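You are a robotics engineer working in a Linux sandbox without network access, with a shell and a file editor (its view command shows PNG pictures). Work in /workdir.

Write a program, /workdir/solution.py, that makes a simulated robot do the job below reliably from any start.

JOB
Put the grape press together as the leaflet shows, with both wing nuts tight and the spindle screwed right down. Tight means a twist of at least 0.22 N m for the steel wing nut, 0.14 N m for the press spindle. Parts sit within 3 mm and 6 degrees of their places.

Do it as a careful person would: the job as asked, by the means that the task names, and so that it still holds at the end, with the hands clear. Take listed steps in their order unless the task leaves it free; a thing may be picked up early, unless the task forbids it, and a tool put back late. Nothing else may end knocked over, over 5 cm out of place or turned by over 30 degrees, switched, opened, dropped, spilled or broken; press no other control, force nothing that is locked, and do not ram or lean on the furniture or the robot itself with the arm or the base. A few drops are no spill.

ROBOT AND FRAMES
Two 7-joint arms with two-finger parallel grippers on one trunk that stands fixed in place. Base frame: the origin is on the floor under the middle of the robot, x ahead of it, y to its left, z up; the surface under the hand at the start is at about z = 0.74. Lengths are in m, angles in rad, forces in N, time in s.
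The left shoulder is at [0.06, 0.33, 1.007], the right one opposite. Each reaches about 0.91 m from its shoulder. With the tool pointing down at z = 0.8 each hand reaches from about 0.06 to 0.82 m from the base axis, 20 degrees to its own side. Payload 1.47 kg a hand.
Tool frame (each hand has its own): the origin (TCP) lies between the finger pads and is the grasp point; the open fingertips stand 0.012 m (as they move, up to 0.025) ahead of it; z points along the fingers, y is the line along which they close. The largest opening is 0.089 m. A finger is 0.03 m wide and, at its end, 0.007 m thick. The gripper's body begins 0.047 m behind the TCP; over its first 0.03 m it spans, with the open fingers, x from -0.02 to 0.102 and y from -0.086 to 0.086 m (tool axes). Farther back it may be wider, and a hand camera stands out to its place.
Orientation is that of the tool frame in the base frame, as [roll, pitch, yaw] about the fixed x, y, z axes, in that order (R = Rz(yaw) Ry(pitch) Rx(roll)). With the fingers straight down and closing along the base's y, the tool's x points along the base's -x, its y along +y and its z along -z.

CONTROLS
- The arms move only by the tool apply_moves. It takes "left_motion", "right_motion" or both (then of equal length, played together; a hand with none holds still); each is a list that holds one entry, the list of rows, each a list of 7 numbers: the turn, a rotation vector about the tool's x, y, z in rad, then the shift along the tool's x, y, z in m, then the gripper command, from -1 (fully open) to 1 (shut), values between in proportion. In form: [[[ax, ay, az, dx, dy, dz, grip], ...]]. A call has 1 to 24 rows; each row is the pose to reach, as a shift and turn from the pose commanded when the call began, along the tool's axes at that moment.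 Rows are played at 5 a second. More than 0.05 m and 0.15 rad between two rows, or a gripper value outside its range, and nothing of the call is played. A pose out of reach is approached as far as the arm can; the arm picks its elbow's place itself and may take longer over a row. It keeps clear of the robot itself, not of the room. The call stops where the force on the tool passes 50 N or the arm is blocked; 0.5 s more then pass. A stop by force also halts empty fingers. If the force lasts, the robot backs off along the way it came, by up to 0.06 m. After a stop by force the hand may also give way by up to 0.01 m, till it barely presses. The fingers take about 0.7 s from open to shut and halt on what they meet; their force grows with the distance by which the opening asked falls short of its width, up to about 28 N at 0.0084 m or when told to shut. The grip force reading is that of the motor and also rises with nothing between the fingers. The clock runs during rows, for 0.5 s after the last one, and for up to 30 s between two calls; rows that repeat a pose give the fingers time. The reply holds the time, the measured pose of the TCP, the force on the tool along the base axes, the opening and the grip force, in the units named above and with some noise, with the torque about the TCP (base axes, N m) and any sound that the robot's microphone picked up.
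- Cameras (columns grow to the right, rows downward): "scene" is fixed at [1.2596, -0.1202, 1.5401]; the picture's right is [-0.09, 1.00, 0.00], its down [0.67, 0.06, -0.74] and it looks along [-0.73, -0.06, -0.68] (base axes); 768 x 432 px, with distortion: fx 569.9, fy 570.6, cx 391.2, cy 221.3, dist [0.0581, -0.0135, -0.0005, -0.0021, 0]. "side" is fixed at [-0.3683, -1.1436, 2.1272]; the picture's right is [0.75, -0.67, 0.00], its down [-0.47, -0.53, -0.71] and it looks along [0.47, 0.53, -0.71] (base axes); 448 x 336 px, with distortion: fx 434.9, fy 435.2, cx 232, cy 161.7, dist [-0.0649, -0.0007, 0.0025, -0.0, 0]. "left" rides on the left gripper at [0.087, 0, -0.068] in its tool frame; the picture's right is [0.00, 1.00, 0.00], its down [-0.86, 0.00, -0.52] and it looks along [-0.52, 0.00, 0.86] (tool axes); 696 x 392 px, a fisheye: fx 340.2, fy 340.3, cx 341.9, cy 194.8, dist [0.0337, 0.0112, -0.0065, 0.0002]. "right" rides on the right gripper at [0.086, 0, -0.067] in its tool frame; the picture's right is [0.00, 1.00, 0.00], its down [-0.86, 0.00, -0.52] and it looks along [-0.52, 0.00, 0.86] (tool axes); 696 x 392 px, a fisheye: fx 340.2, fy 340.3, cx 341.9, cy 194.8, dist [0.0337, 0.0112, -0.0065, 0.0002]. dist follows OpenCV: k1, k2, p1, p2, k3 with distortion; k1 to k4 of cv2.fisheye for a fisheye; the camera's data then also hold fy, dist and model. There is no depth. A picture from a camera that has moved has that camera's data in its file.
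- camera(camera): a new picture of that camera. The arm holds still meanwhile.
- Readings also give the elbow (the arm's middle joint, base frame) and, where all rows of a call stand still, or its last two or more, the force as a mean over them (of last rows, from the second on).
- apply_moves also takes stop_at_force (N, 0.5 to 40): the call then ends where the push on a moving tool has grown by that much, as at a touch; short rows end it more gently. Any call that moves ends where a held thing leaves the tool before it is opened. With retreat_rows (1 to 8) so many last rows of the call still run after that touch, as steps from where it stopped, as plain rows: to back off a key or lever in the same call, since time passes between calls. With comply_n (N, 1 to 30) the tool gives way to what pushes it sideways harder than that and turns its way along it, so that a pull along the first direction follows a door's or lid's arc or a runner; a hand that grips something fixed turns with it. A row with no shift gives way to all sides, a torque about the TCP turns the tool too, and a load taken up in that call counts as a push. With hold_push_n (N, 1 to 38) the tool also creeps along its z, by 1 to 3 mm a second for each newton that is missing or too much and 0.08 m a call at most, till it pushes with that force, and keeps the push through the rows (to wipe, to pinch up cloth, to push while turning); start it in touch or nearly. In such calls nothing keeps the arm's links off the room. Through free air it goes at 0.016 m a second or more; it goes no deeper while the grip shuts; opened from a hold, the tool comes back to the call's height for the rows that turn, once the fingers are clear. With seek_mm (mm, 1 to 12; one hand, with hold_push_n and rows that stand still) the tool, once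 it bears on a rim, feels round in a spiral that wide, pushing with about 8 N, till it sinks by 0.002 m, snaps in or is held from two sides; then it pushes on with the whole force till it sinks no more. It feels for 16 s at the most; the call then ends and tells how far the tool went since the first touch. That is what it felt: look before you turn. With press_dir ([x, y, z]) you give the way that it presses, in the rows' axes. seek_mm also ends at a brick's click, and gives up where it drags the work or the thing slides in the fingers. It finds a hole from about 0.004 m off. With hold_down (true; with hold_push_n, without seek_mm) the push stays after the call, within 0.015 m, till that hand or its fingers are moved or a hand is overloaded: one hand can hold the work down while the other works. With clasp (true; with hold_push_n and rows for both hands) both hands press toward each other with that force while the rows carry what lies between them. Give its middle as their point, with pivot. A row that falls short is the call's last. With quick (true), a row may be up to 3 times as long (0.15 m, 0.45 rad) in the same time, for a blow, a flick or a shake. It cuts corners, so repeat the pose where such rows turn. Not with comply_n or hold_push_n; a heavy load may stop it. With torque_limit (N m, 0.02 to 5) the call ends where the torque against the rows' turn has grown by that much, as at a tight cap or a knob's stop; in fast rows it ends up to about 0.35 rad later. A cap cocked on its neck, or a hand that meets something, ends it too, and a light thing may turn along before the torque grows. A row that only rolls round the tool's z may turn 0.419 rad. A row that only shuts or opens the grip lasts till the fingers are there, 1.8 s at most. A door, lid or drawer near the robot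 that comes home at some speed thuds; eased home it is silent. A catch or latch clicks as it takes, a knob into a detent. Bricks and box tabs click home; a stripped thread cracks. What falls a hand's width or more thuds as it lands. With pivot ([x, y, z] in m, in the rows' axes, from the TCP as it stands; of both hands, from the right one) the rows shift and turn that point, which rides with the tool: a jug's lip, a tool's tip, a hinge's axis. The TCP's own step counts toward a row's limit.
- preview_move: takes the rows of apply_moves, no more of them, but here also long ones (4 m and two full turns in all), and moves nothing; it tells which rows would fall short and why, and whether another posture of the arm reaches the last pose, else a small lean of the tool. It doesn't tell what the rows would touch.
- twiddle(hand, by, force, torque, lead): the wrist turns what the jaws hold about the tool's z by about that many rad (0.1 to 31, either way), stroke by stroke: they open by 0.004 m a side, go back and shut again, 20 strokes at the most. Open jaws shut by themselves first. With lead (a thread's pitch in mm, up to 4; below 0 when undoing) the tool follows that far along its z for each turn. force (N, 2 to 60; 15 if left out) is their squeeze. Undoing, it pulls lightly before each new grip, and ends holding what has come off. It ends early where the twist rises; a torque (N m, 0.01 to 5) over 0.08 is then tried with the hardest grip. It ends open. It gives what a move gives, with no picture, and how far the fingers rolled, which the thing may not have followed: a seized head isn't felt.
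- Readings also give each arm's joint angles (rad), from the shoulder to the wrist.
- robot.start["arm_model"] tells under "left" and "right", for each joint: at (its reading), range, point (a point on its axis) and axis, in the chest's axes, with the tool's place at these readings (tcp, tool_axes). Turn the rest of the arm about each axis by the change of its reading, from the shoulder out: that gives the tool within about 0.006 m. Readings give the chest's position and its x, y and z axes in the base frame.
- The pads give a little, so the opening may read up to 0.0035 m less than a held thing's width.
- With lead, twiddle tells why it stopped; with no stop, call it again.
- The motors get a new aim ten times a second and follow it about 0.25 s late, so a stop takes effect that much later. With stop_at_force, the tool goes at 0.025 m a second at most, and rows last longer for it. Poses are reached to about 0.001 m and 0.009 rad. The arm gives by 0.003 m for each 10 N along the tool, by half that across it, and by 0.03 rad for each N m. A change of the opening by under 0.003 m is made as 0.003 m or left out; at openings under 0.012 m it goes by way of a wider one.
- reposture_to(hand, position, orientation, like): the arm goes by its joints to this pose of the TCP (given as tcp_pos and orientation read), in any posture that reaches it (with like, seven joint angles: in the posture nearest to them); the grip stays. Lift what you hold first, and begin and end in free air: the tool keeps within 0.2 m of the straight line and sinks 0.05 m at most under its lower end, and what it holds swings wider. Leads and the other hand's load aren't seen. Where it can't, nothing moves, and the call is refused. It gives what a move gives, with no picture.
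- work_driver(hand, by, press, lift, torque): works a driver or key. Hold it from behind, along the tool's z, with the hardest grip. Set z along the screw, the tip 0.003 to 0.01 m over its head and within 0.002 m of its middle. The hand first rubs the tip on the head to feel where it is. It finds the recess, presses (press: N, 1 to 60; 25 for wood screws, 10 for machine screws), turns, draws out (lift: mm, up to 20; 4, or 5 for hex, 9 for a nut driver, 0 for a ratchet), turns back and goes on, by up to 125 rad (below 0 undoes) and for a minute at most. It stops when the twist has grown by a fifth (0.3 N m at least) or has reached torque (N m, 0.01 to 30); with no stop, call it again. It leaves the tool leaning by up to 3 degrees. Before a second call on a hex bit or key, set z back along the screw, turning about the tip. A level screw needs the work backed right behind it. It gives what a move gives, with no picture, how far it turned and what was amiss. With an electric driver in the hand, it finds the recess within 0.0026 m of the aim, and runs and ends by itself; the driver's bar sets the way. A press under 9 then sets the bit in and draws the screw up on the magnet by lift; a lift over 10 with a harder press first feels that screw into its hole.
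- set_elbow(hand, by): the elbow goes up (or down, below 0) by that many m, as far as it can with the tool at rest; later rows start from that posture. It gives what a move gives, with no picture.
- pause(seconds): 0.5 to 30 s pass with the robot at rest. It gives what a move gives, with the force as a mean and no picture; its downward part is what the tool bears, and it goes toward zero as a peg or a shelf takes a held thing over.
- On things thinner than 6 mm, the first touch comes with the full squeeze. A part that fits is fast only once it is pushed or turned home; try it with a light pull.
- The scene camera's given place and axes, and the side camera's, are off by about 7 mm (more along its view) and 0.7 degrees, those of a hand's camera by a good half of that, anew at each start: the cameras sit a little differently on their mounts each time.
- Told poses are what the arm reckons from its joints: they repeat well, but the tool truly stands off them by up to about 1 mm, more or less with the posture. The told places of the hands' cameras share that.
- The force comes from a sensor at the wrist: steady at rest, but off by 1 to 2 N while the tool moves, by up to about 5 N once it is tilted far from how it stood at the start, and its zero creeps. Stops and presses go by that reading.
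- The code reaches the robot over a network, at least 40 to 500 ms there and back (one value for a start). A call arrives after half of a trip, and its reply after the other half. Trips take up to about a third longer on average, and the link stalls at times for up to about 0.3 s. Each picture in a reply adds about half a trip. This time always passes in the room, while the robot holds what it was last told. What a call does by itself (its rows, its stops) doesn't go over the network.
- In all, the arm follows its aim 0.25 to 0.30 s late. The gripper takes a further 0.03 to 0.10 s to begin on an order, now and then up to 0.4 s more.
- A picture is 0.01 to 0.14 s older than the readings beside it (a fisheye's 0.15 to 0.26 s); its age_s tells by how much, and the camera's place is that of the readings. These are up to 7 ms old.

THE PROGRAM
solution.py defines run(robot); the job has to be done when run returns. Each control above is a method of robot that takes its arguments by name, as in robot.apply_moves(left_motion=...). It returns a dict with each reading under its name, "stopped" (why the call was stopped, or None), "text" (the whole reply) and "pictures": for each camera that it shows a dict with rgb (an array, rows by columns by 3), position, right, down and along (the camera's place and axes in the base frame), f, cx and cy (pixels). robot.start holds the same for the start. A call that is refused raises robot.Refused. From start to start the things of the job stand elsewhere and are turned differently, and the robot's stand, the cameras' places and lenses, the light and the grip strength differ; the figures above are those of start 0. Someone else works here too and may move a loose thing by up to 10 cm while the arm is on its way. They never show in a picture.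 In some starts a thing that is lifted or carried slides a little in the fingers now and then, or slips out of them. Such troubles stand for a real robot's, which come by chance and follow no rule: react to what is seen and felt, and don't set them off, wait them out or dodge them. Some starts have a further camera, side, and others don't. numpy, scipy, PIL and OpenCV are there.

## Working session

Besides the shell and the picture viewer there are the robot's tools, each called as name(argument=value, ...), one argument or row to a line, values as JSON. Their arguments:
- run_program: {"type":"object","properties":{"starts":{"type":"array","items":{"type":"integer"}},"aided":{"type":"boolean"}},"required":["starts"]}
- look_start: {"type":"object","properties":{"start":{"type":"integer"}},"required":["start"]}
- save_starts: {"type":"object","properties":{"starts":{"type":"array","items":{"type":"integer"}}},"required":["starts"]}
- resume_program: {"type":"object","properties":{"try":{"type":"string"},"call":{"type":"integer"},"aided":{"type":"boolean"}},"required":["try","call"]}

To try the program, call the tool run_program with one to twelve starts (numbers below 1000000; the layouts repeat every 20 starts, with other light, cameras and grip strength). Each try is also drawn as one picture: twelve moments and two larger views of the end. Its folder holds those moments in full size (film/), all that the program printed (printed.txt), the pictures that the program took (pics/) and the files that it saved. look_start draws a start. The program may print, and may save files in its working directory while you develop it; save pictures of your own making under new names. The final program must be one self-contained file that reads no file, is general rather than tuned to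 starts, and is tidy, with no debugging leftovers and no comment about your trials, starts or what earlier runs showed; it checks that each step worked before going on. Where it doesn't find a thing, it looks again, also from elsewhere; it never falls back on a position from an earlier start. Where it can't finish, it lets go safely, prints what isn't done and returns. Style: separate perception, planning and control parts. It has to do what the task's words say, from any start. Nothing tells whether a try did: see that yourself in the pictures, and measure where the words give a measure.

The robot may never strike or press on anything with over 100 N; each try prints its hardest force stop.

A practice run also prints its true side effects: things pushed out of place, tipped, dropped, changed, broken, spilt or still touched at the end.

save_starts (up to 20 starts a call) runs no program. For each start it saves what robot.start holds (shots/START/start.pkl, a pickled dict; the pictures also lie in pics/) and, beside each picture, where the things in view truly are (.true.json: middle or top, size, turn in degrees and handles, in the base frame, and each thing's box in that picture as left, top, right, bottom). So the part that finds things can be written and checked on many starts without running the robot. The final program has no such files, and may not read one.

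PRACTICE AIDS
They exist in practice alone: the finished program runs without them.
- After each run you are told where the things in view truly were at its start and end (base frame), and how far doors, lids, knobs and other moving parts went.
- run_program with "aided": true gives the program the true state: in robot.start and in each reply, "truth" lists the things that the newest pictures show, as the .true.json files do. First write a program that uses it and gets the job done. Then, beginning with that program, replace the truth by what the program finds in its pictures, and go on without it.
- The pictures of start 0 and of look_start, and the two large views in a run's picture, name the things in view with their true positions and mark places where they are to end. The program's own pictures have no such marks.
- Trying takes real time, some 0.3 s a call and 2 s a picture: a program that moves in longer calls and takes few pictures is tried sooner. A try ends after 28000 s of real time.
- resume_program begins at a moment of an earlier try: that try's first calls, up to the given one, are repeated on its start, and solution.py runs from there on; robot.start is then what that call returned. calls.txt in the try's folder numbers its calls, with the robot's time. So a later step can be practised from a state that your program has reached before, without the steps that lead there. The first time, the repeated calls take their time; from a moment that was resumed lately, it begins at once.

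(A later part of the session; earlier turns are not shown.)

View /workdir/v/a.png

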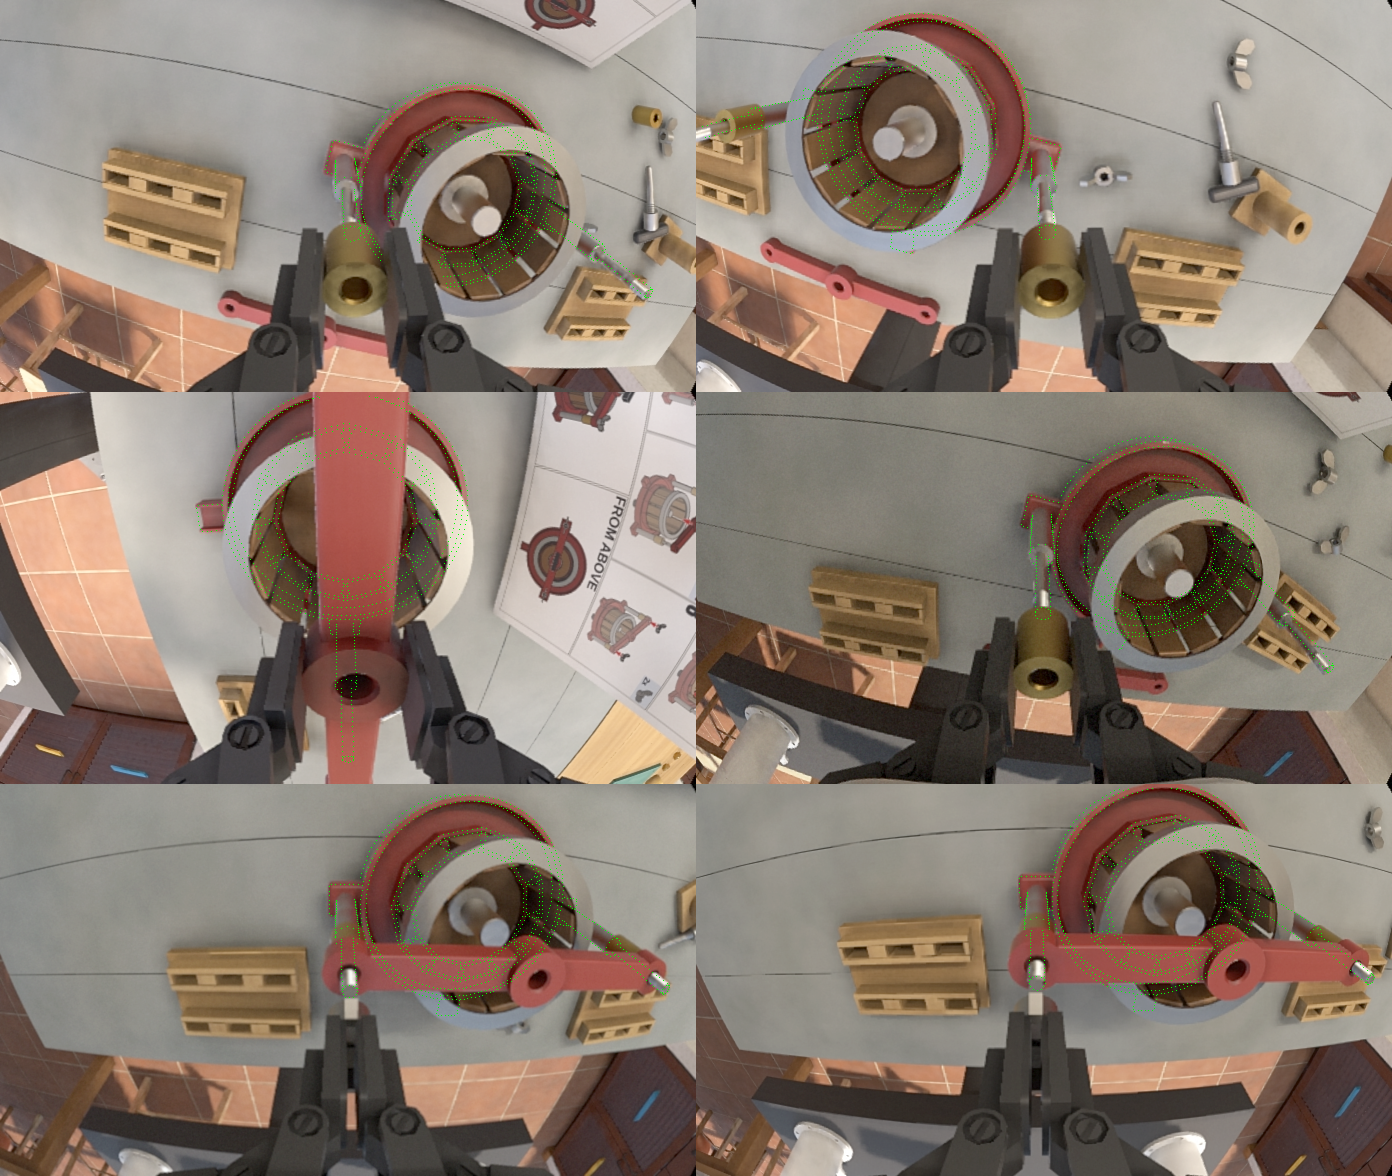

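View /workdir/v/b.png

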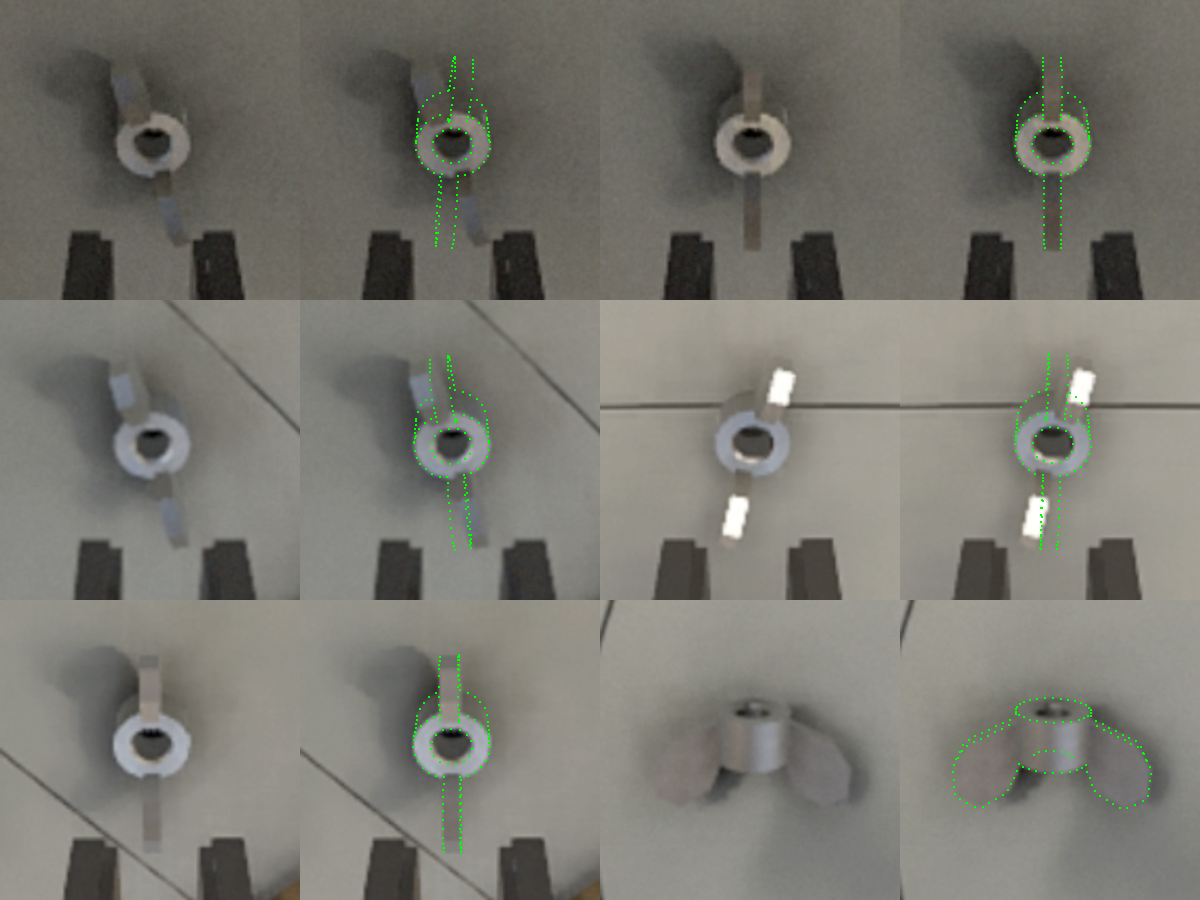

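```bash
cd /workdir && ls && wc -l src/*.py
```

```text
ba.py
build.py
dev.py
devtail.py
dry.py
e1.py
e2.py
e3.py
e4.py
e5.py
e6.py
e7.py
e8.py
explore_lib.py
fake.py
jt.py
last.sh
lib.py
pics
r6.py
runs
s0.py
shots
solution.py
src
start0
stats.py
t1.py
t10.py
t11.py
t12.py
t13.py
t14.py
t15.py
t16.py
t17.py
t18.py
t19.py
t2.py
t20.py
t21.py
t22.py
t23.py
t24.py
t25.py
t26.py
t27.py
t28.py
t29.py
t3.py
t30.py
t31.py
t32.py
t4.py
t5.py
t6.py
t7.py
t8.py
t9.py
v
    12 src/p0_head.py
   231 src/p1_geometry.py
   273 src/p2_models.py
   150 src/p3a_views.py
   160 src/p3b_search.py
    91 src/p3c_scene.py
   228 src/p3d_finder.py
    86 src/p4a_kinematics.py
   288 src/p4b_planner.py
    77 src/p5a_arm.py
   235 src/p5b_handling.py
   174 src/p6_job.py
  2005 total
```

```bash
cd /workdir && cat src/p0_head.py src/p1_geometry.py src/p2_models.py
```

```text
"""Assembles the grape press in the leaflet's order: plate, staves, hoop, collars, yoke, wing nuts, spindle.

The file has five parts: geometry, models of the things, perception, planning and control; the job's steps come last.
"""
import itertools
import math

import cv2
import numpy as np
from scipy.optimize import least_squares
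from scipy.spatial import cKDTree
from scipy.spatial.transform import Rotation


# ======================================================================================================================
# Geometry: poses and simple solids
# ======================================================================================================================

X, Y, Z = np.eye(3)
CORNERS = np.array(list(itertools.product((0, 1), repeat=3)))


def turned(vector):
    return Rotation.from_rotvec(vector).as_matrix()


def rotation_vector(matrix):
    return Rotation.from_matrix(matrix[:3, :3]).as_rotvec()


def pose(position=(0, 0, 0), rotation=None):
    result = np.eye(4)
    result[:3, 3] = position
    if rotation is not None:
        result[:3, :3] = rotation
    return result


def shift(x=0.0, y=0.0, z=0.0):
    return pose((x, y, z))


def turn(axis, angle):
    return pose(rotation=turned(axis * angle))


def inverse(frame):
    return pose(-frame[:3, 3] @ frame[:3, :3], frame[:3, :3].T)


def carry(frame, points):
    return np.asarray(points, float) @ frame[:3, :3].T + frame[:3, 3]


def yaw_of(frame):
    return math.atan2(frame[1, 0], frame[0, 0])


def wrap(angle, period=2 * math.pi):
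    return (angle + period / 2) % period - period / 2


def unit(vectors):
    return vectors / (np.linalg.norm(vectors, axis=-1, keepdims=True) + 1e-12)


def apart(first, second):
    """Level distance between two poses."""
    return float(np.linalg.norm(first[:2, 3] - second[:2, 3]))


def between(start, end, stride=0.04, twist=0.13):
    """Poses along the straight way from start (left out) to end."""
    offset, rotation = end[:3, 3] - start[:3, 3], rotation_vector(inverse(start) @ end)
    count = max(1, math.ceil(max(np.linalg.norm(offset) / stride, np.linalg.norm(rotation) / twist)))
    return [pose(start[:3, 3] + offset * share, start[:3, :3] @ turned(rotation * share))
            for share in np.arange(1, count + 1) / count]


def few(items, count):
    """So many of the items, evenly picked."""
    return items[np.linspace(0, len(items) - 1, count).round().astype(int)]


def spaced(start, end, step):
    """Points spread along a line, and its direction at each."""
    count = max(1, round(float(np.linalg.norm(end - start)) / step))
    share = (np.arange(count)[:, None] + 0.5) / count
    return start + share * (end - start), np.tile(unit(end - start), (count, 1))


class Solid:
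    """A convex outline drawn out along z from low to high, perhaps with a bore, placed by a frame.

    lines names the edges that show in pictures: t(op), b(ottom), s(ide), and the bore's top h(ole) and f(oot).
    """

    def __init__(self, low, high, frame, lines):
        self.low, self.high, self.lines = low, high, lines
        self.frame = np.eye(4) if frame is None else frame
        self.back = inverse(self.frame)

    def placed(self, frame, lines=None):
        other = object.__new__(type(self))
        other.__dict__.update(self.__dict__)
        Solid.__init__(other, self.low, self.high, frame @ self.frame, self.lines if lines is None else lines)
        return other

    def distance(self, points):
        """Signed distance of points from the surface."""
        local = carry(self.back, points)
        side = self.level_distance(local[..., :2])
        end = np.maximum(self.low - local[..., 2], local[..., 2] - self.high)
        return np.hypot(np.maximum(side, 0), np.maximum(end, 0)) + np.minimum(np.maximum(side, end), 0)

    def hides(self, points, eye):
        """Which of the points the solid hides from the eye."""
        start = carry(self.back, points)
        way = carry(self.back, eye) - start
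        way[np.abs(way) < 1e-9] = 1e-9
        ends = (np.array([self.low, self.high]) - start[:, 2:]) / way[:, 2:]
        enter, leave = self.level_span(start[:, :2], way[:, :2], False)
        enter = np.maximum(np.maximum(enter, ends.min(1)), 0)
        leave = np.minimum(np.minimum(leave, ends.max(1)), 1)
        hidden = leave > enter
        if self.bore:
            bore_enter, bore_leave = self.level_span(start[:, :2], way[:, :2], True)
            hidden &= (bore_enter > enter) | (bore_leave < leave)
        return hidden

    def skin(self, step):
        """Points spread over the side and both ends."""
        rim = self.rim(False, step)[0]
        if isinstance(self, Prism):
            rim = np.r_[rim, self.corners]
        middle = rim.mean(0)
        inner = self.rim(True, step)[0] if self.bore else middle[None]
        across = float(np.linalg.norm(rim - inner[0], axis=1).min())
        share = np.linalg.norm(inner - middle, axis=1).mean() / np.linalg.norm(rim - middle, axis=1).mean()
        face = np.concatenate([middle + (rim - middle) * scale for scale in np.linspace(share, 1, 2 + int(across / step / 1.5))])
        heights = np.linspace(self.low, self.high, 2 + int((self.high - self.low) / step))
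        return carry(self.frame, np.concatenate([rim + Z * height for height in heights[1:-1]]
                                                + [face + Z * self.low, face + Z * self.high]))

    def edges(self, eye, step):
        """Points on the edges that face the eye, their directions, and a way from each into the solid."""
        eye = carry(self.back, eye)
        found = [(np.zeros((0, 3)),) * 3]
        for letter, inner, height, up in (("t", False, self.high, 1), ("b", False, self.low, -1),
                                          ("h", True, self.high, 1), ("f", True, self.low, -1)):
            if letter in self.lines and (self.bore or not inner):
                points, along = self.rim(inner, step)
                points = points + Z * height
                outward = np.cross(along, Z) * (-1 if inner else 1)
                seen = (np.sum((eye - points) * outward, 1) > 0) | ((eye[2] - height) * up > 0)
                found.append((points[seen], along[seen], -outward[seen] - Z * up))
        if "s" in self.lines:
            for foot, inward in self.uprights(eye):
                points, along = spaced(foot + Z * self.low, foot + Z * self.high, step)
                found.append((points, along, np.tile(inward, (len(points), 1))))
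        points, along, inward = (np.concatenate(part) for part in zip(*found))
        return carry(self.frame, points), along @ self.back[:3, :3], inward @ self.back[:3, :3]


class Cylinder(Solid):
    def __init__(self, radius, low, high, frame=None, bore=0.0, lines="tbsh"):
        super().__init__(low, high, frame, lines)
        self.radius, self.bore = radius, bore

    def level_distance(self, points):
        radius = np.linalg.norm(points, axis=-1)
        return np.maximum(radius - self.radius, self.bore - radius) if self.bore else radius - self.radius

    def level_span(self, start, way, inner):
        square, mixed = np.sum(way * way, 1), np.sum(start * way, 1)
        root = mixed ** 2 - square * (np.sum(start * start, 1) - (self.bore if inner else self.radius) ** 2)
        half = np.where(root > 0, np.sqrt(np.abs(root)) / square, -1e9)
        return -mixed / square - half, -mixed / square + half

    def rim(self, inner, step):
        radius = self.bore if inner else self.radius
        angles = np.linspace(0, 2 * math.pi, max(12, round(2 * math.pi * radius / step)), endpoint=False)
        outward = np.stack([np.cos(angles), np.sin(angles), 0 * angles], 1)
        return outward * radius, np.cross(Z, outward)

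    def uprights(self, eye):
        distance = math.hypot(eye[0], eye[1])
        if distance <= self.radius:
            return []
        angles = math.atan2(eye[1], eye[0]) + np.array([1, -1]) * math.acos(self.radius / distance)
        return [(way * self.radius, -way) for way in np.stack([np.cos(angles), np.sin(angles), [0, 0]], 1)]


class Prism(Solid):
    """Its corners run anticlockwise; a bore is the same outline, scaled by that factor."""

    def __init__(self, corners, low, high, frame=None, bore=0.0, lines="tbsh"):
        super().__init__(low, high, frame, lines)
        self.corners, self.bore = np.c_[np.array(corners, float), np.zeros(len(corners))], bore
        self.normals = unit(np.cross(np.roll(self.corners, -1, 0) - self.corners, Z))[:, :2]
        self.offsets = np.sum(self.normals * self.corners[:, :2], 1)
        self.radius = float(np.linalg.norm(self.corners, axis=1).max())

    def level_distance(self, points):
        along = points @ self.normals.T
        outer = (along - self.offsets).max(-1)
        return np.maximum(outer, -(along - self.offsets * self.bore).max(-1)) if self.bore else outer

    def level_span(self, start, way, inner):
        rate = way @ self.normals.T
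        rate[np.abs(rate) < 1e-12] = 1e-12
        meets = (self.offsets * (self.bore if inner else 1) - start @ self.normals.T) / rate
        return np.where(rate < 0, meets, -1e9).max(1), np.where(rate > 0, meets, 1e9).min(1)

    def rim(self, inner, step):
        corners = self.corners * (self.bore if inner else 1)
        sides = [spaced(a, b, step) for a, b in zip(corners, np.roll(corners, -1, 0))]
        return tuple(np.concatenate(part) for part in zip(*sides))

    def uprights(self, eye):
        facing = self.normals @ eye[:2] > self.offsets
        inward = -unit(np.c_[self.normals + np.roll(self.normals, 1, 0), np.zeros(len(facing))])
        return [(self.corners[i], inward[i]) for i in np.flatnonzero(facing | np.roll(facing, 1))]


def box(xs, ys, zs, frame=None, lines="tbs"):
    (x0, x1), (y0, y1) = (sorted(span) if np.ndim(span) else (-span, span) for span in (xs, ys))
    return Prism([(x0, y0), (x1, y0), (x1, y1), (x0, y1)], zs[0], zs[1], frame, lines=lines)


def placed(solids, frame, lines=None):
    return [solid.placed(frame, lines) for solid in solids]


def visible_edges(solids, eye, step, screens=()):
    """Points and directions of the solids' edges that neither the solids nor the screens hide from the eye."""
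    parts = [solid.edges(eye, step) for solid in solids]
    owner = np.concatenate([np.full(len(part[0]), index) for index, part in enumerate(parts)])
    points, along, inward = (np.concatenate(part) for part in zip(*parts))
    probes, seen = points + 0.0002 * inward, np.ones(len(points), bool)
    for index, solid in enumerate(itertools.chain(solids, screens)):
        seen &= ~solid.hides(probes, eye) | (owner == index)
    return points[seen], along[seen], inward[seen]


# ======================================================================================================================
# Models: the hand, and the things of the job (in metres; each thing stands on z = 0 of its own frame)
# ======================================================================================================================

TABLE = 0.74
UPRIGHT = np.eye(4)
GREY, WARM, RED = range(3)
FULL_OPENING = 0.0888
GAP = 0.0045                # between a pad and a thing, while the hand comes and goes

POST_Y = 0.106
POST_TIP = 0.1725
POST_SHOULDER = 0.11
POCKET_RADIUS = 0.058
POCKET_MOUTH = 0.0487
BASE_FLOOR = 0.03
STAVE_HEIGHT = 0.085
HOOP_SKIRT = 0.013
COLLAR_HEIGHT = 0.03
YOKE_HEIGHT = 0.016
HUB_HEIGHT = 0.022
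SLOTS = [shift(x, y, 0.014) for x in (-0.048, 0, 0.048) for y in (-0.03, 0.03)]


def fingertip(opening):
    """How far the fingertips stand ahead of the TCP: the fingers swing on links."""
    return -0.03 + math.sqrt(0.055 ** 2 - (opening / 2 - 0.0089) ** 2)


def hand_boxes(opening, tip):
    """The hand as boxes in the tool's frame, each as its lowest and its highest corner."""
    half = opening / 2
    finger = np.array([((-0.015, half, tip - 0.04), (0.015, half + 0.007, tip)),
                       ((-0.012, half, tip - 0.04), (0.012, half + 0.013, tip - 0.01)),
                       ((-0.018, half, -0.06), (0.018, half + 0.021, tip - 0.035)),
                       ((-0.012, half, -0.08), (0.012, half + 0.047, tip - 0.062))])
    body = np.array([((-0.02, -0.052, -0.07), (0.02, 0.052, -0.047)),
                     ((-0.039, -0.052, -0.16), (0.039, 0.052, -0.07)),
                     ((-0.054, -0.018, -0.125), (0, 0.018, -0.083)),
                     ((0.03, -0.016, -0.135), (0.09, 0.016, -0.09)),
                     ((0.074, -0.016, -0.105), (0.112, 0.016, -0.06)),
                     ((-0.046, -0.046, -0.29), (0.046, 0.046, -0.16))])
    return np.concatenate([finger, np.sort(finger * (1, -1, 1), 1), body])


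def finger_screens(opening):
    """What the fingers hide from the hand's own camera, with a margin."""
    boxes = hand_boxes(opening, fingertip(opening))[:9] + np.array([[-0.001], [0.001]])
    return [box(*corners.T) for corners in boxes]


class Grip:
    """A way to hold a thing: the tool's pose in the thing's frame.

    The pads close along closing on the point, which lies bite behind the fingertips and aside from their middle.
    The fingers point along toward, swung by lean about the closing line, away from the camera's side.
    cant is how the thing is to be tipped when this grip stands it on the table, to keep the pads off the top.
    """

    def __init__(self, point, closing, toward, width, bite, lean=0.0, aside=0.0, cost=0.0, cant=None, gap=GAP):
        axes = np.c_[np.cross(closing, toward), closing, toward] @ turned(-Y * lean)
        self.tool = pose(point, axes) @ shift(-aside, 0, bite - fingertip(width))
        self.width, self.cost, self.opening = width, cost, width + 2 * gap
        self.cant = np.eye(4) if cant is None else cant


class Kind:
    """A sort of thing: its solids and hue, the turns that leave it alike, its grips, and the ways it rests on a table.

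    shanks are round stretches that can be gripped from any side, each as its height and its width.
    """

    def __init__(self, name, solids, hue, symmetry=1, grips=(), rests=(UPRIGHT,), step=0.004, reversible=False, shanks=()):
        self.name, self.solids, self.hue, self.step, self.reversible = name, solids, hue, step, reversible
        self.symmetry, self.grips, self.rests, self.shanks = symmetry, list(grips), list(rests), shanks
        points = np.concatenate([solid.skin(step) for solid in solids])
        self.skin = points[np.unique(np.round(points / (0.7 * step)), axis=0, return_index=True)[1]]
        self.bounds = np.array([points.min(0), points.max(0)])
        self.middle = self.bounds.mean(0)
        self.radius = float(np.linalg.norm(points - self.middle, axis=1).max())
        self.girth = float(np.linalg.norm((points - self.middle)[:, :2], axis=1).max())
        self.turns = [turn(Z, 2 * math.pi * index / symmetry) for index in range(symmetry)]
        if reversible:
            self.turns += [like @ pose(2 * self.middle) @ turn(X, math.pi) for like in self.turns]
        self.core = few(self.skin + 0.002 * unit(self.middle - self.skin), 30)
        self.sketches = {}

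    def sketch(self, eye):
        """Some points on the edges that show from about this eye, and their directions."""
        key = tuple(np.round(5 * unit(eye - self.middle)))
        if key not in self.sketches:
            points, along, _ = visible_edges(self.solids, self.middle + 0.3 * unit(np.array(key)), self.step * 0.75)
            self.sketches[key] = few(points, 40 + int(400 * self.radius)), few(along, 40 + int(400 * self.radius))
        return self.sketches[key]

    def shank_grips(self, frame):
        """Grips from above on the shanks of a thing that lies in this pose."""
        up, grips = frame[2, :3], []
        for rank, (height, width) in enumerate(self.shanks if abs(up[2]) < 0.7 else ()):
            bite = min(0.005, carry(frame, Z * height)[2] - TABLE - 0.0015)
            grips += [Grip(Z * height, side * unit(np.cross(Z, up)), -up, width, bite - 0.006 * abs(lean), lean, 0.025 * lean, rank + 2 * abs(lean))
                      for side in (1, -1) for lean in (0.0, -0.35, 0.35) if bite > 0.002]
        return grips

    def resting_turns(self, step, rests=None):
        """Rotations, about so many radians apart, in which the thing rests on a table."""
        spans = [(rest, 2 * math.pi / (self.symmetry if rest[2, 2] > 0.9 else 1 + self.reversible)) for rest in rests or self.rests]
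        return [turned(Z * yaw) @ rest[:3, :3] for rest, span in spans
                for yaw in np.linspace(0, span, math.ceil(span / step - 1e-6), endpoint=False)]

    def all_turns(self, arc):
        """Rotations that leave no point of the thing farther than about arc from the next one."""
        step, span = min(arc / self.radius, 0.5), 2 * math.pi / self.symmetry
        spins = np.linspace(0, span, math.ceil(span / max(min(arc / self.girth, 0.5), 0.27)), endpoint=False)
        return [turned(Z * yaw) @ turned(X * tilt) @ turned(Z * spin)
                for tilt in np.arange(0, math.pi / (1 + self.reversible) + step / 2, step)
                for yaw in np.linspace(0, 2 * math.pi, 1 + int(2 * math.pi * abs(math.sin(tilt)) / step), endpoint=False) for spin in spins]


def lying(height):
    return shift(z=height) @ turn(X, math.pi / 2)


def twelve_sides(apothem):
    angles = np.arange(12) * math.pi / 6
    return np.c_[np.cos(angles), np.sin(angles)] * apothem / math.cos(math.pi / 12)


def base_solids():
    """The base's x points away from the spout."""
    solids = [Prism(twelve_sides(outer), BASE_FLOOR, POCKET_MOUTH, bore=inner / outer, lines="th")
              for inner, outer in ((0.0485, 0.0515), (0.0645, 0.0675))]
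    wedge = [(0.0545, -0.001), (0.0645, -0.0037), (0.0645, 0.0037), (0.0545, 0.001)]
    solids += [Prism(wedge, BASE_FLOOR, POCKET_MOUTH, turn(Z, index * math.pi / 6), lines="t") for index in range(12)]
    solids += [Cylinder(0.094, BASE_FLOOR, 0.0425, bore=0.0896, lines="thf"), Cylinder(0.094, 0.014, BASE_FLOOR, lines="b"),
               Cylinder(0.08, 0, 0.014, lines=""), box((-0.118, -0.09), 0.011, (0.02, 0.036), lines="t")]
    for side in (1, -1):
        solids += [box(0.014, (side * 0.09, side * 0.12), (0.014, 0.031), lines="t"),
                   Cylinder(0.0078, 0.031, POST_SHOULDER, shift(y=side * POST_Y), lines="ts"),
                   Cylinder(0.0036, POST_SHOULDER, POST_TIP, shift(y=side * POST_Y), lines="ts")]
    return solids


def yoke_solids():
    solids = [Cylinder(0.0175, 0, HUB_HEIGHT, bore=0.0065)]
    for side in (1, -1):
        solids += [box((side * 0.013, side * 0.098), 0.011, (0, YOKE_HEIGHT), lines="tb"),
                   Cylinder(0.014, 0, YOKE_HEIGHT, shift(side * POST_Y), bore=0.005)]
    return solids


def nut_solids():
    wing = np.array([(8, 2), (21.5, 9.1), (24.4, 14.8), (23.9, 22.6), (18.1, 25.7), (11.1, 21.3), (7.4, 12.6)]) / 1000
    return [Cylinder(0.009, 0, 0.0125, bore=0.0049)] + [
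        Prism(wing, -0.002, 0.002, turn(Z, angle) @ turn(X, math.pi / 2), lines="tb") for angle in (0, math.pi)]


def leaflet_solids():
    """A slanted sheet on a card, with its panels' frames, and rings that stand for its drawings."""
    slant = shift(z=0.004) @ turn(Y, -1.05)
    solids = [Prism([(0.004, 0), (0.18, 0), (0.145, 0.245)], -0.19, 0.19, turn(X, math.pi / 2), lines=""),
              box((0, 0.19), 0.21, (0, 0.003), lines=""), box((0, 0.3), 0.21, (-0.003, 0), slant, "t"),
              box((0.091, 0.18), 0.2, (0.0005, 0.0006), slant, "t")]
    drawings = [*itertools.product((0.125, 0.207), (0.148, 0.048, -0.052, -0.152)), (0.04, 0.15), (0.042, 0.022), (0.045, -0.128)]
    return solids + [Cylinder(0.022, 0.0005, 0.0006, slant @ shift(*spot), bore=0.012, lines="th") for spot in drawings]


def from_above(point, closing, width, bite, leans, cost=0.0):
    return [Grip(point, closing, -Z, width, bite, lean, cost=cost + 2 * abs(lean)) for lean in leans]


def from_side(point, width, bite, leans=(0.0,), closing=X, cost=0.0):
    """Grips from above on a lying thing."""
    return [Grip(point, side * closing, np.cross(closing, Z), width, bite, lean, 0.02 * lean, cost + 2 * abs(lean))
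            for lean in leans for side in (1, -1)]


def for_raising(point, width, bite, aside, lean, closing=X, cant=None):
    """Slanted grips on a lying thing, by a corner of the pads, with which it can be turned upright."""
    return [Grip(point, side * closing, np.cross(closing, Z), width, bite, -side * lean, side * aside, 1 - 0.5 * side, cant) for side in (1, -1)]


LEANS = (0.0, -0.2, 0.2, -0.4, 0.4, -0.6)

BASE = Kind("base", base_solids(), RED)
LEAFLET = Kind("leaflet", leaflet_solids(), GREY, step=0.012)
STAND = Kind("stand", [box(0.03, 0.03, (0, 0.01)), Cylinder(0.016, 0.01, 0.075, bore=0.008, lines="tsh")], WARM, 4)
RACK = Kind("rack", [box(0.075, 0.05, (0, 0.012))] + [
    box(0.066, (y - 0.0024, y + 0.0024), (0.012, 0.034), lines="t") for y in (-0.0396, -0.0204, 0.0204, 0.0396)], WARM, 2, step=0.006)

STAVE_GRIPS = from_above((0, 0, 0.079), Y, 0.01, 0.007, LEANS) + from_above((0, 0, 0.079), X, 0.024, 0.007, LEANS, 2.0)
STAVE = Kind("stave", [box(0.012, 0.005, (0, STAVE_HEIGHT))], WARM, 2,
             STAVE_GRIPS + for_raising((0, 0, 0.07), 0.024, 0.002, -0.0125, 0.8) + for_raising((0, 0, 0.07), 0.01, 0.006, -0.009, 0.8, Y)
             + from_side((0, 0, 0.0425), 0.024, 0.0035, cost=1.0) + from_side((0, 0, 0.068), 0.024, 0.0035, cost=1.5)
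             + from_side((0, 0, 0.0425), 0.01, 0.005, closing=Y, cost=1.0),
             [UPRIGHT, lying(0.005), lying(0.012) @ turn(Z, math.pi / 2)], reversible=True)
FULL_RACK = Kind("rack of staves", RACK.solids + [solid for slot in SLOTS for solid in placed(STAVE.solids, slot)], WARM, 2)

PLATE_GRIPS = from_above((0, 0, 0.054), Y, 0.023, 0.012, LEANS)
PLATE = Kind("plate", [Cylinder(0.047, 0, 0.012), Cylinder(0.0215, 0.012, 0.016, lines="t"),
                       Cylinder(0.0115, 0.016, 0.066, lines="ts")], WARM, 24, PLATE_GRIPS)

HOOP_GRIPS = from_above((0, 0.0625, 0.01), Y, 0.016, 0.0075, (0.0,))
HOOP = Kind("hoop", [Cylinder(0.0705, HOOP_SKIRT, 0.016, bore=0.0558, lines="thf"),
                     Cylinder(0.0705, 0, HOOP_SKIRT, bore=0.067, lines="bs")], GREY, 24, HOOP_GRIPS)

COLLAR_GRIPS = from_above((0, 0, 0.02), Y, 0.022, 0.008, LEANS)
COLLAR = Kind("collar", [Cylinder(0.011, 0, COLLAR_HEIGHT, bore=0.005)], WARM, 24,
              COLLAR_GRIPS + for_raising((0, 0, 0.0235), 0.022, 0.006, -0.009, 0.8) + from_side((0, 0, 0.015), 0.022, 0.005, LEANS[:5], cost=1.0),
              [UPRIGHT, lying(0.011)], reversible=True)

YOKE_GRIPS = [Grip((0, 0, 0.011), Y, -Z, 0.035, 0.007), Grip((0, 0, 0.013), Y, -Z, 0.035, 0.006, cost=1.0, gap=0.0025)]
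YOKE = Kind("yoke", yoke_solids(), RED, 2, YOKE_GRIPS)

WING_GRIP = Grip((0, 0, 0.021), Y, -Z, 0.004, 0.003)
NUT = Kind("wing nut", nut_solids(), GREY, 2,
           [WING_GRIP] + from_above((0, 0, 0.018), X, 0.049, 0.004, (0.0, -0.3, 0.3), 1.0)
           + for_raising((0, 0, 0.017), 0.049, 0.0055, -0.0098, 0.8, cant=shift(y=-0.009) @ turn(X, 0.3) @ shift(y=0.009))
           + from_side((0, 0, 0.017), 0.049, 0.005, LEANS[:5]), [UPRIGHT, lying(0.009)], 0.003)

HANDLE_GRIP = Grip((0, 0, 0.09), Y, -Z, 0.014, 0.005)
SPINDLE_GRIPS = for_raising((0, 0, 0.064), 0.02, 0.008, -0.0102, 0.96)
SPINDLE = Kind("spindle", [Cylinder(0.0042, 0, 0.058, lines="bs"), Cylinder(0.01, 0.058, 0.084, lines="bs"),
                           box(0.026, 0.007, (0.084, 0.097))], GREY, 2,
               SPINDLE_GRIPS + from_side((0, 0, 0.09), 0.052, 0.004, cost=1.5), [lying(0.01)],
               shanks=((0.066, 0.02), (0.04, 0.0084), (0.022, 0.0084)))

SHOVING = Grip((0, 0, 0), Y, -Z, 0.0, 0.0, gap=0.0)


class Thread:
    """How a thing is screwed: by which grip, how far the fingers open to pass it, its pitch, its way down, its last twist."""

    def __init__(self, grip, opening, pitch, travel, twist):
        self.grip, self.opening, self.pitch, self.travel, self.twist = grip, opening, pitch, travel, twist


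class Seat:
    """A place in the press, as a pose in the base's frame, and how a thing is put there.

    The thing is brought to drop over its place. On the way it is looked at from rise higher, and may catch up to mouth higher.
    """

    def __init__(self, kind, place, grips, rise, mouth, drop=0.0, thread=None):
        self.kind, self.place, self.grips, self.rise, self.mouth, self.drop, self.thread = kind, place, grips, rise, mouth, drop, thread
        self.thing, self.tight, self.done = None, False, False

    def holds(self, frame, higher=0.0):
        """Whether a thing whose pose in the base's frame is this one sits in the seat, or at most so much higher."""
        for like in self.kind.turns:
            offset = inverse(self.place) @ frame @ like
            x, y, z = carry(offset, self.kind.middle) - self.kind.middle
            if (math.hypot(x, y) < 0.003 and -0.004 < z < 0.004 + higher and offset[2, 2] > math.cos(0.1)
                    and (self.thread or abs(yaw_of(offset)) < 0.14)):
                return True
        return False


def leaflet_steps():
    """The seats of each step; those of one step may be filled in any order. The first six pockets lie away from the spout."""
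    pockets = [Seat(STAVE, turn(Z, angle) @ shift(POCKET_RADIUS, 0, BASE_FLOOR) @ turn(Z, math.pi / 2), STAVE_GRIPS, 0.1, 0.019)
               for angle in np.radians(np.arange(-75, 285, 30))]
    posts = [shift(y=side * POST_Y) for side in (1, -1)]
    yoke = POST_SHOULDER + COLLAR_HEIGHT
    stud, hub = Thread(WING_GRIP, 0.06, 0.00125, 0.008, 0.32), Thread(HANDLE_GRIP, 0.064, 0.0025, 0.011, 0.21)
    return [[Seat(PLATE, shift(z=BASE_FLOOR), PLATE_GRIPS, 0.04, 0.019)], pockets[:6], pockets[6:],
            [Seat(HOOP, shift(z=BASE_FLOOR + STAVE_HEIGHT - HOOP_SKIRT), HOOP_GRIPS, 0.03, 0.006, 0.011)],
            [Seat(COLLAR, post @ shift(z=POST_SHOULDER), COLLAR_GRIPS, 0.078, POST_TIP - POST_SHOULDER) for post in posts],
            [Seat(YOKE, shift(z=yoke) @ turn(Z, math.pi / 2), YOKE_GRIPS, 0.048, POST_TIP - yoke)],
            [Seat(NUT, post @ shift(z=yoke + YOKE_HEIGHT), [WING_GRIP], 0.028, 0.0085, stud.travel, stud) for post in posts],
            [Seat(SPINDLE, shift(z=yoke + HUB_HEIGHT - 0.058), SPINDLE_GRIPS, 0.05, 0.04, 0.021, hub)]]
```

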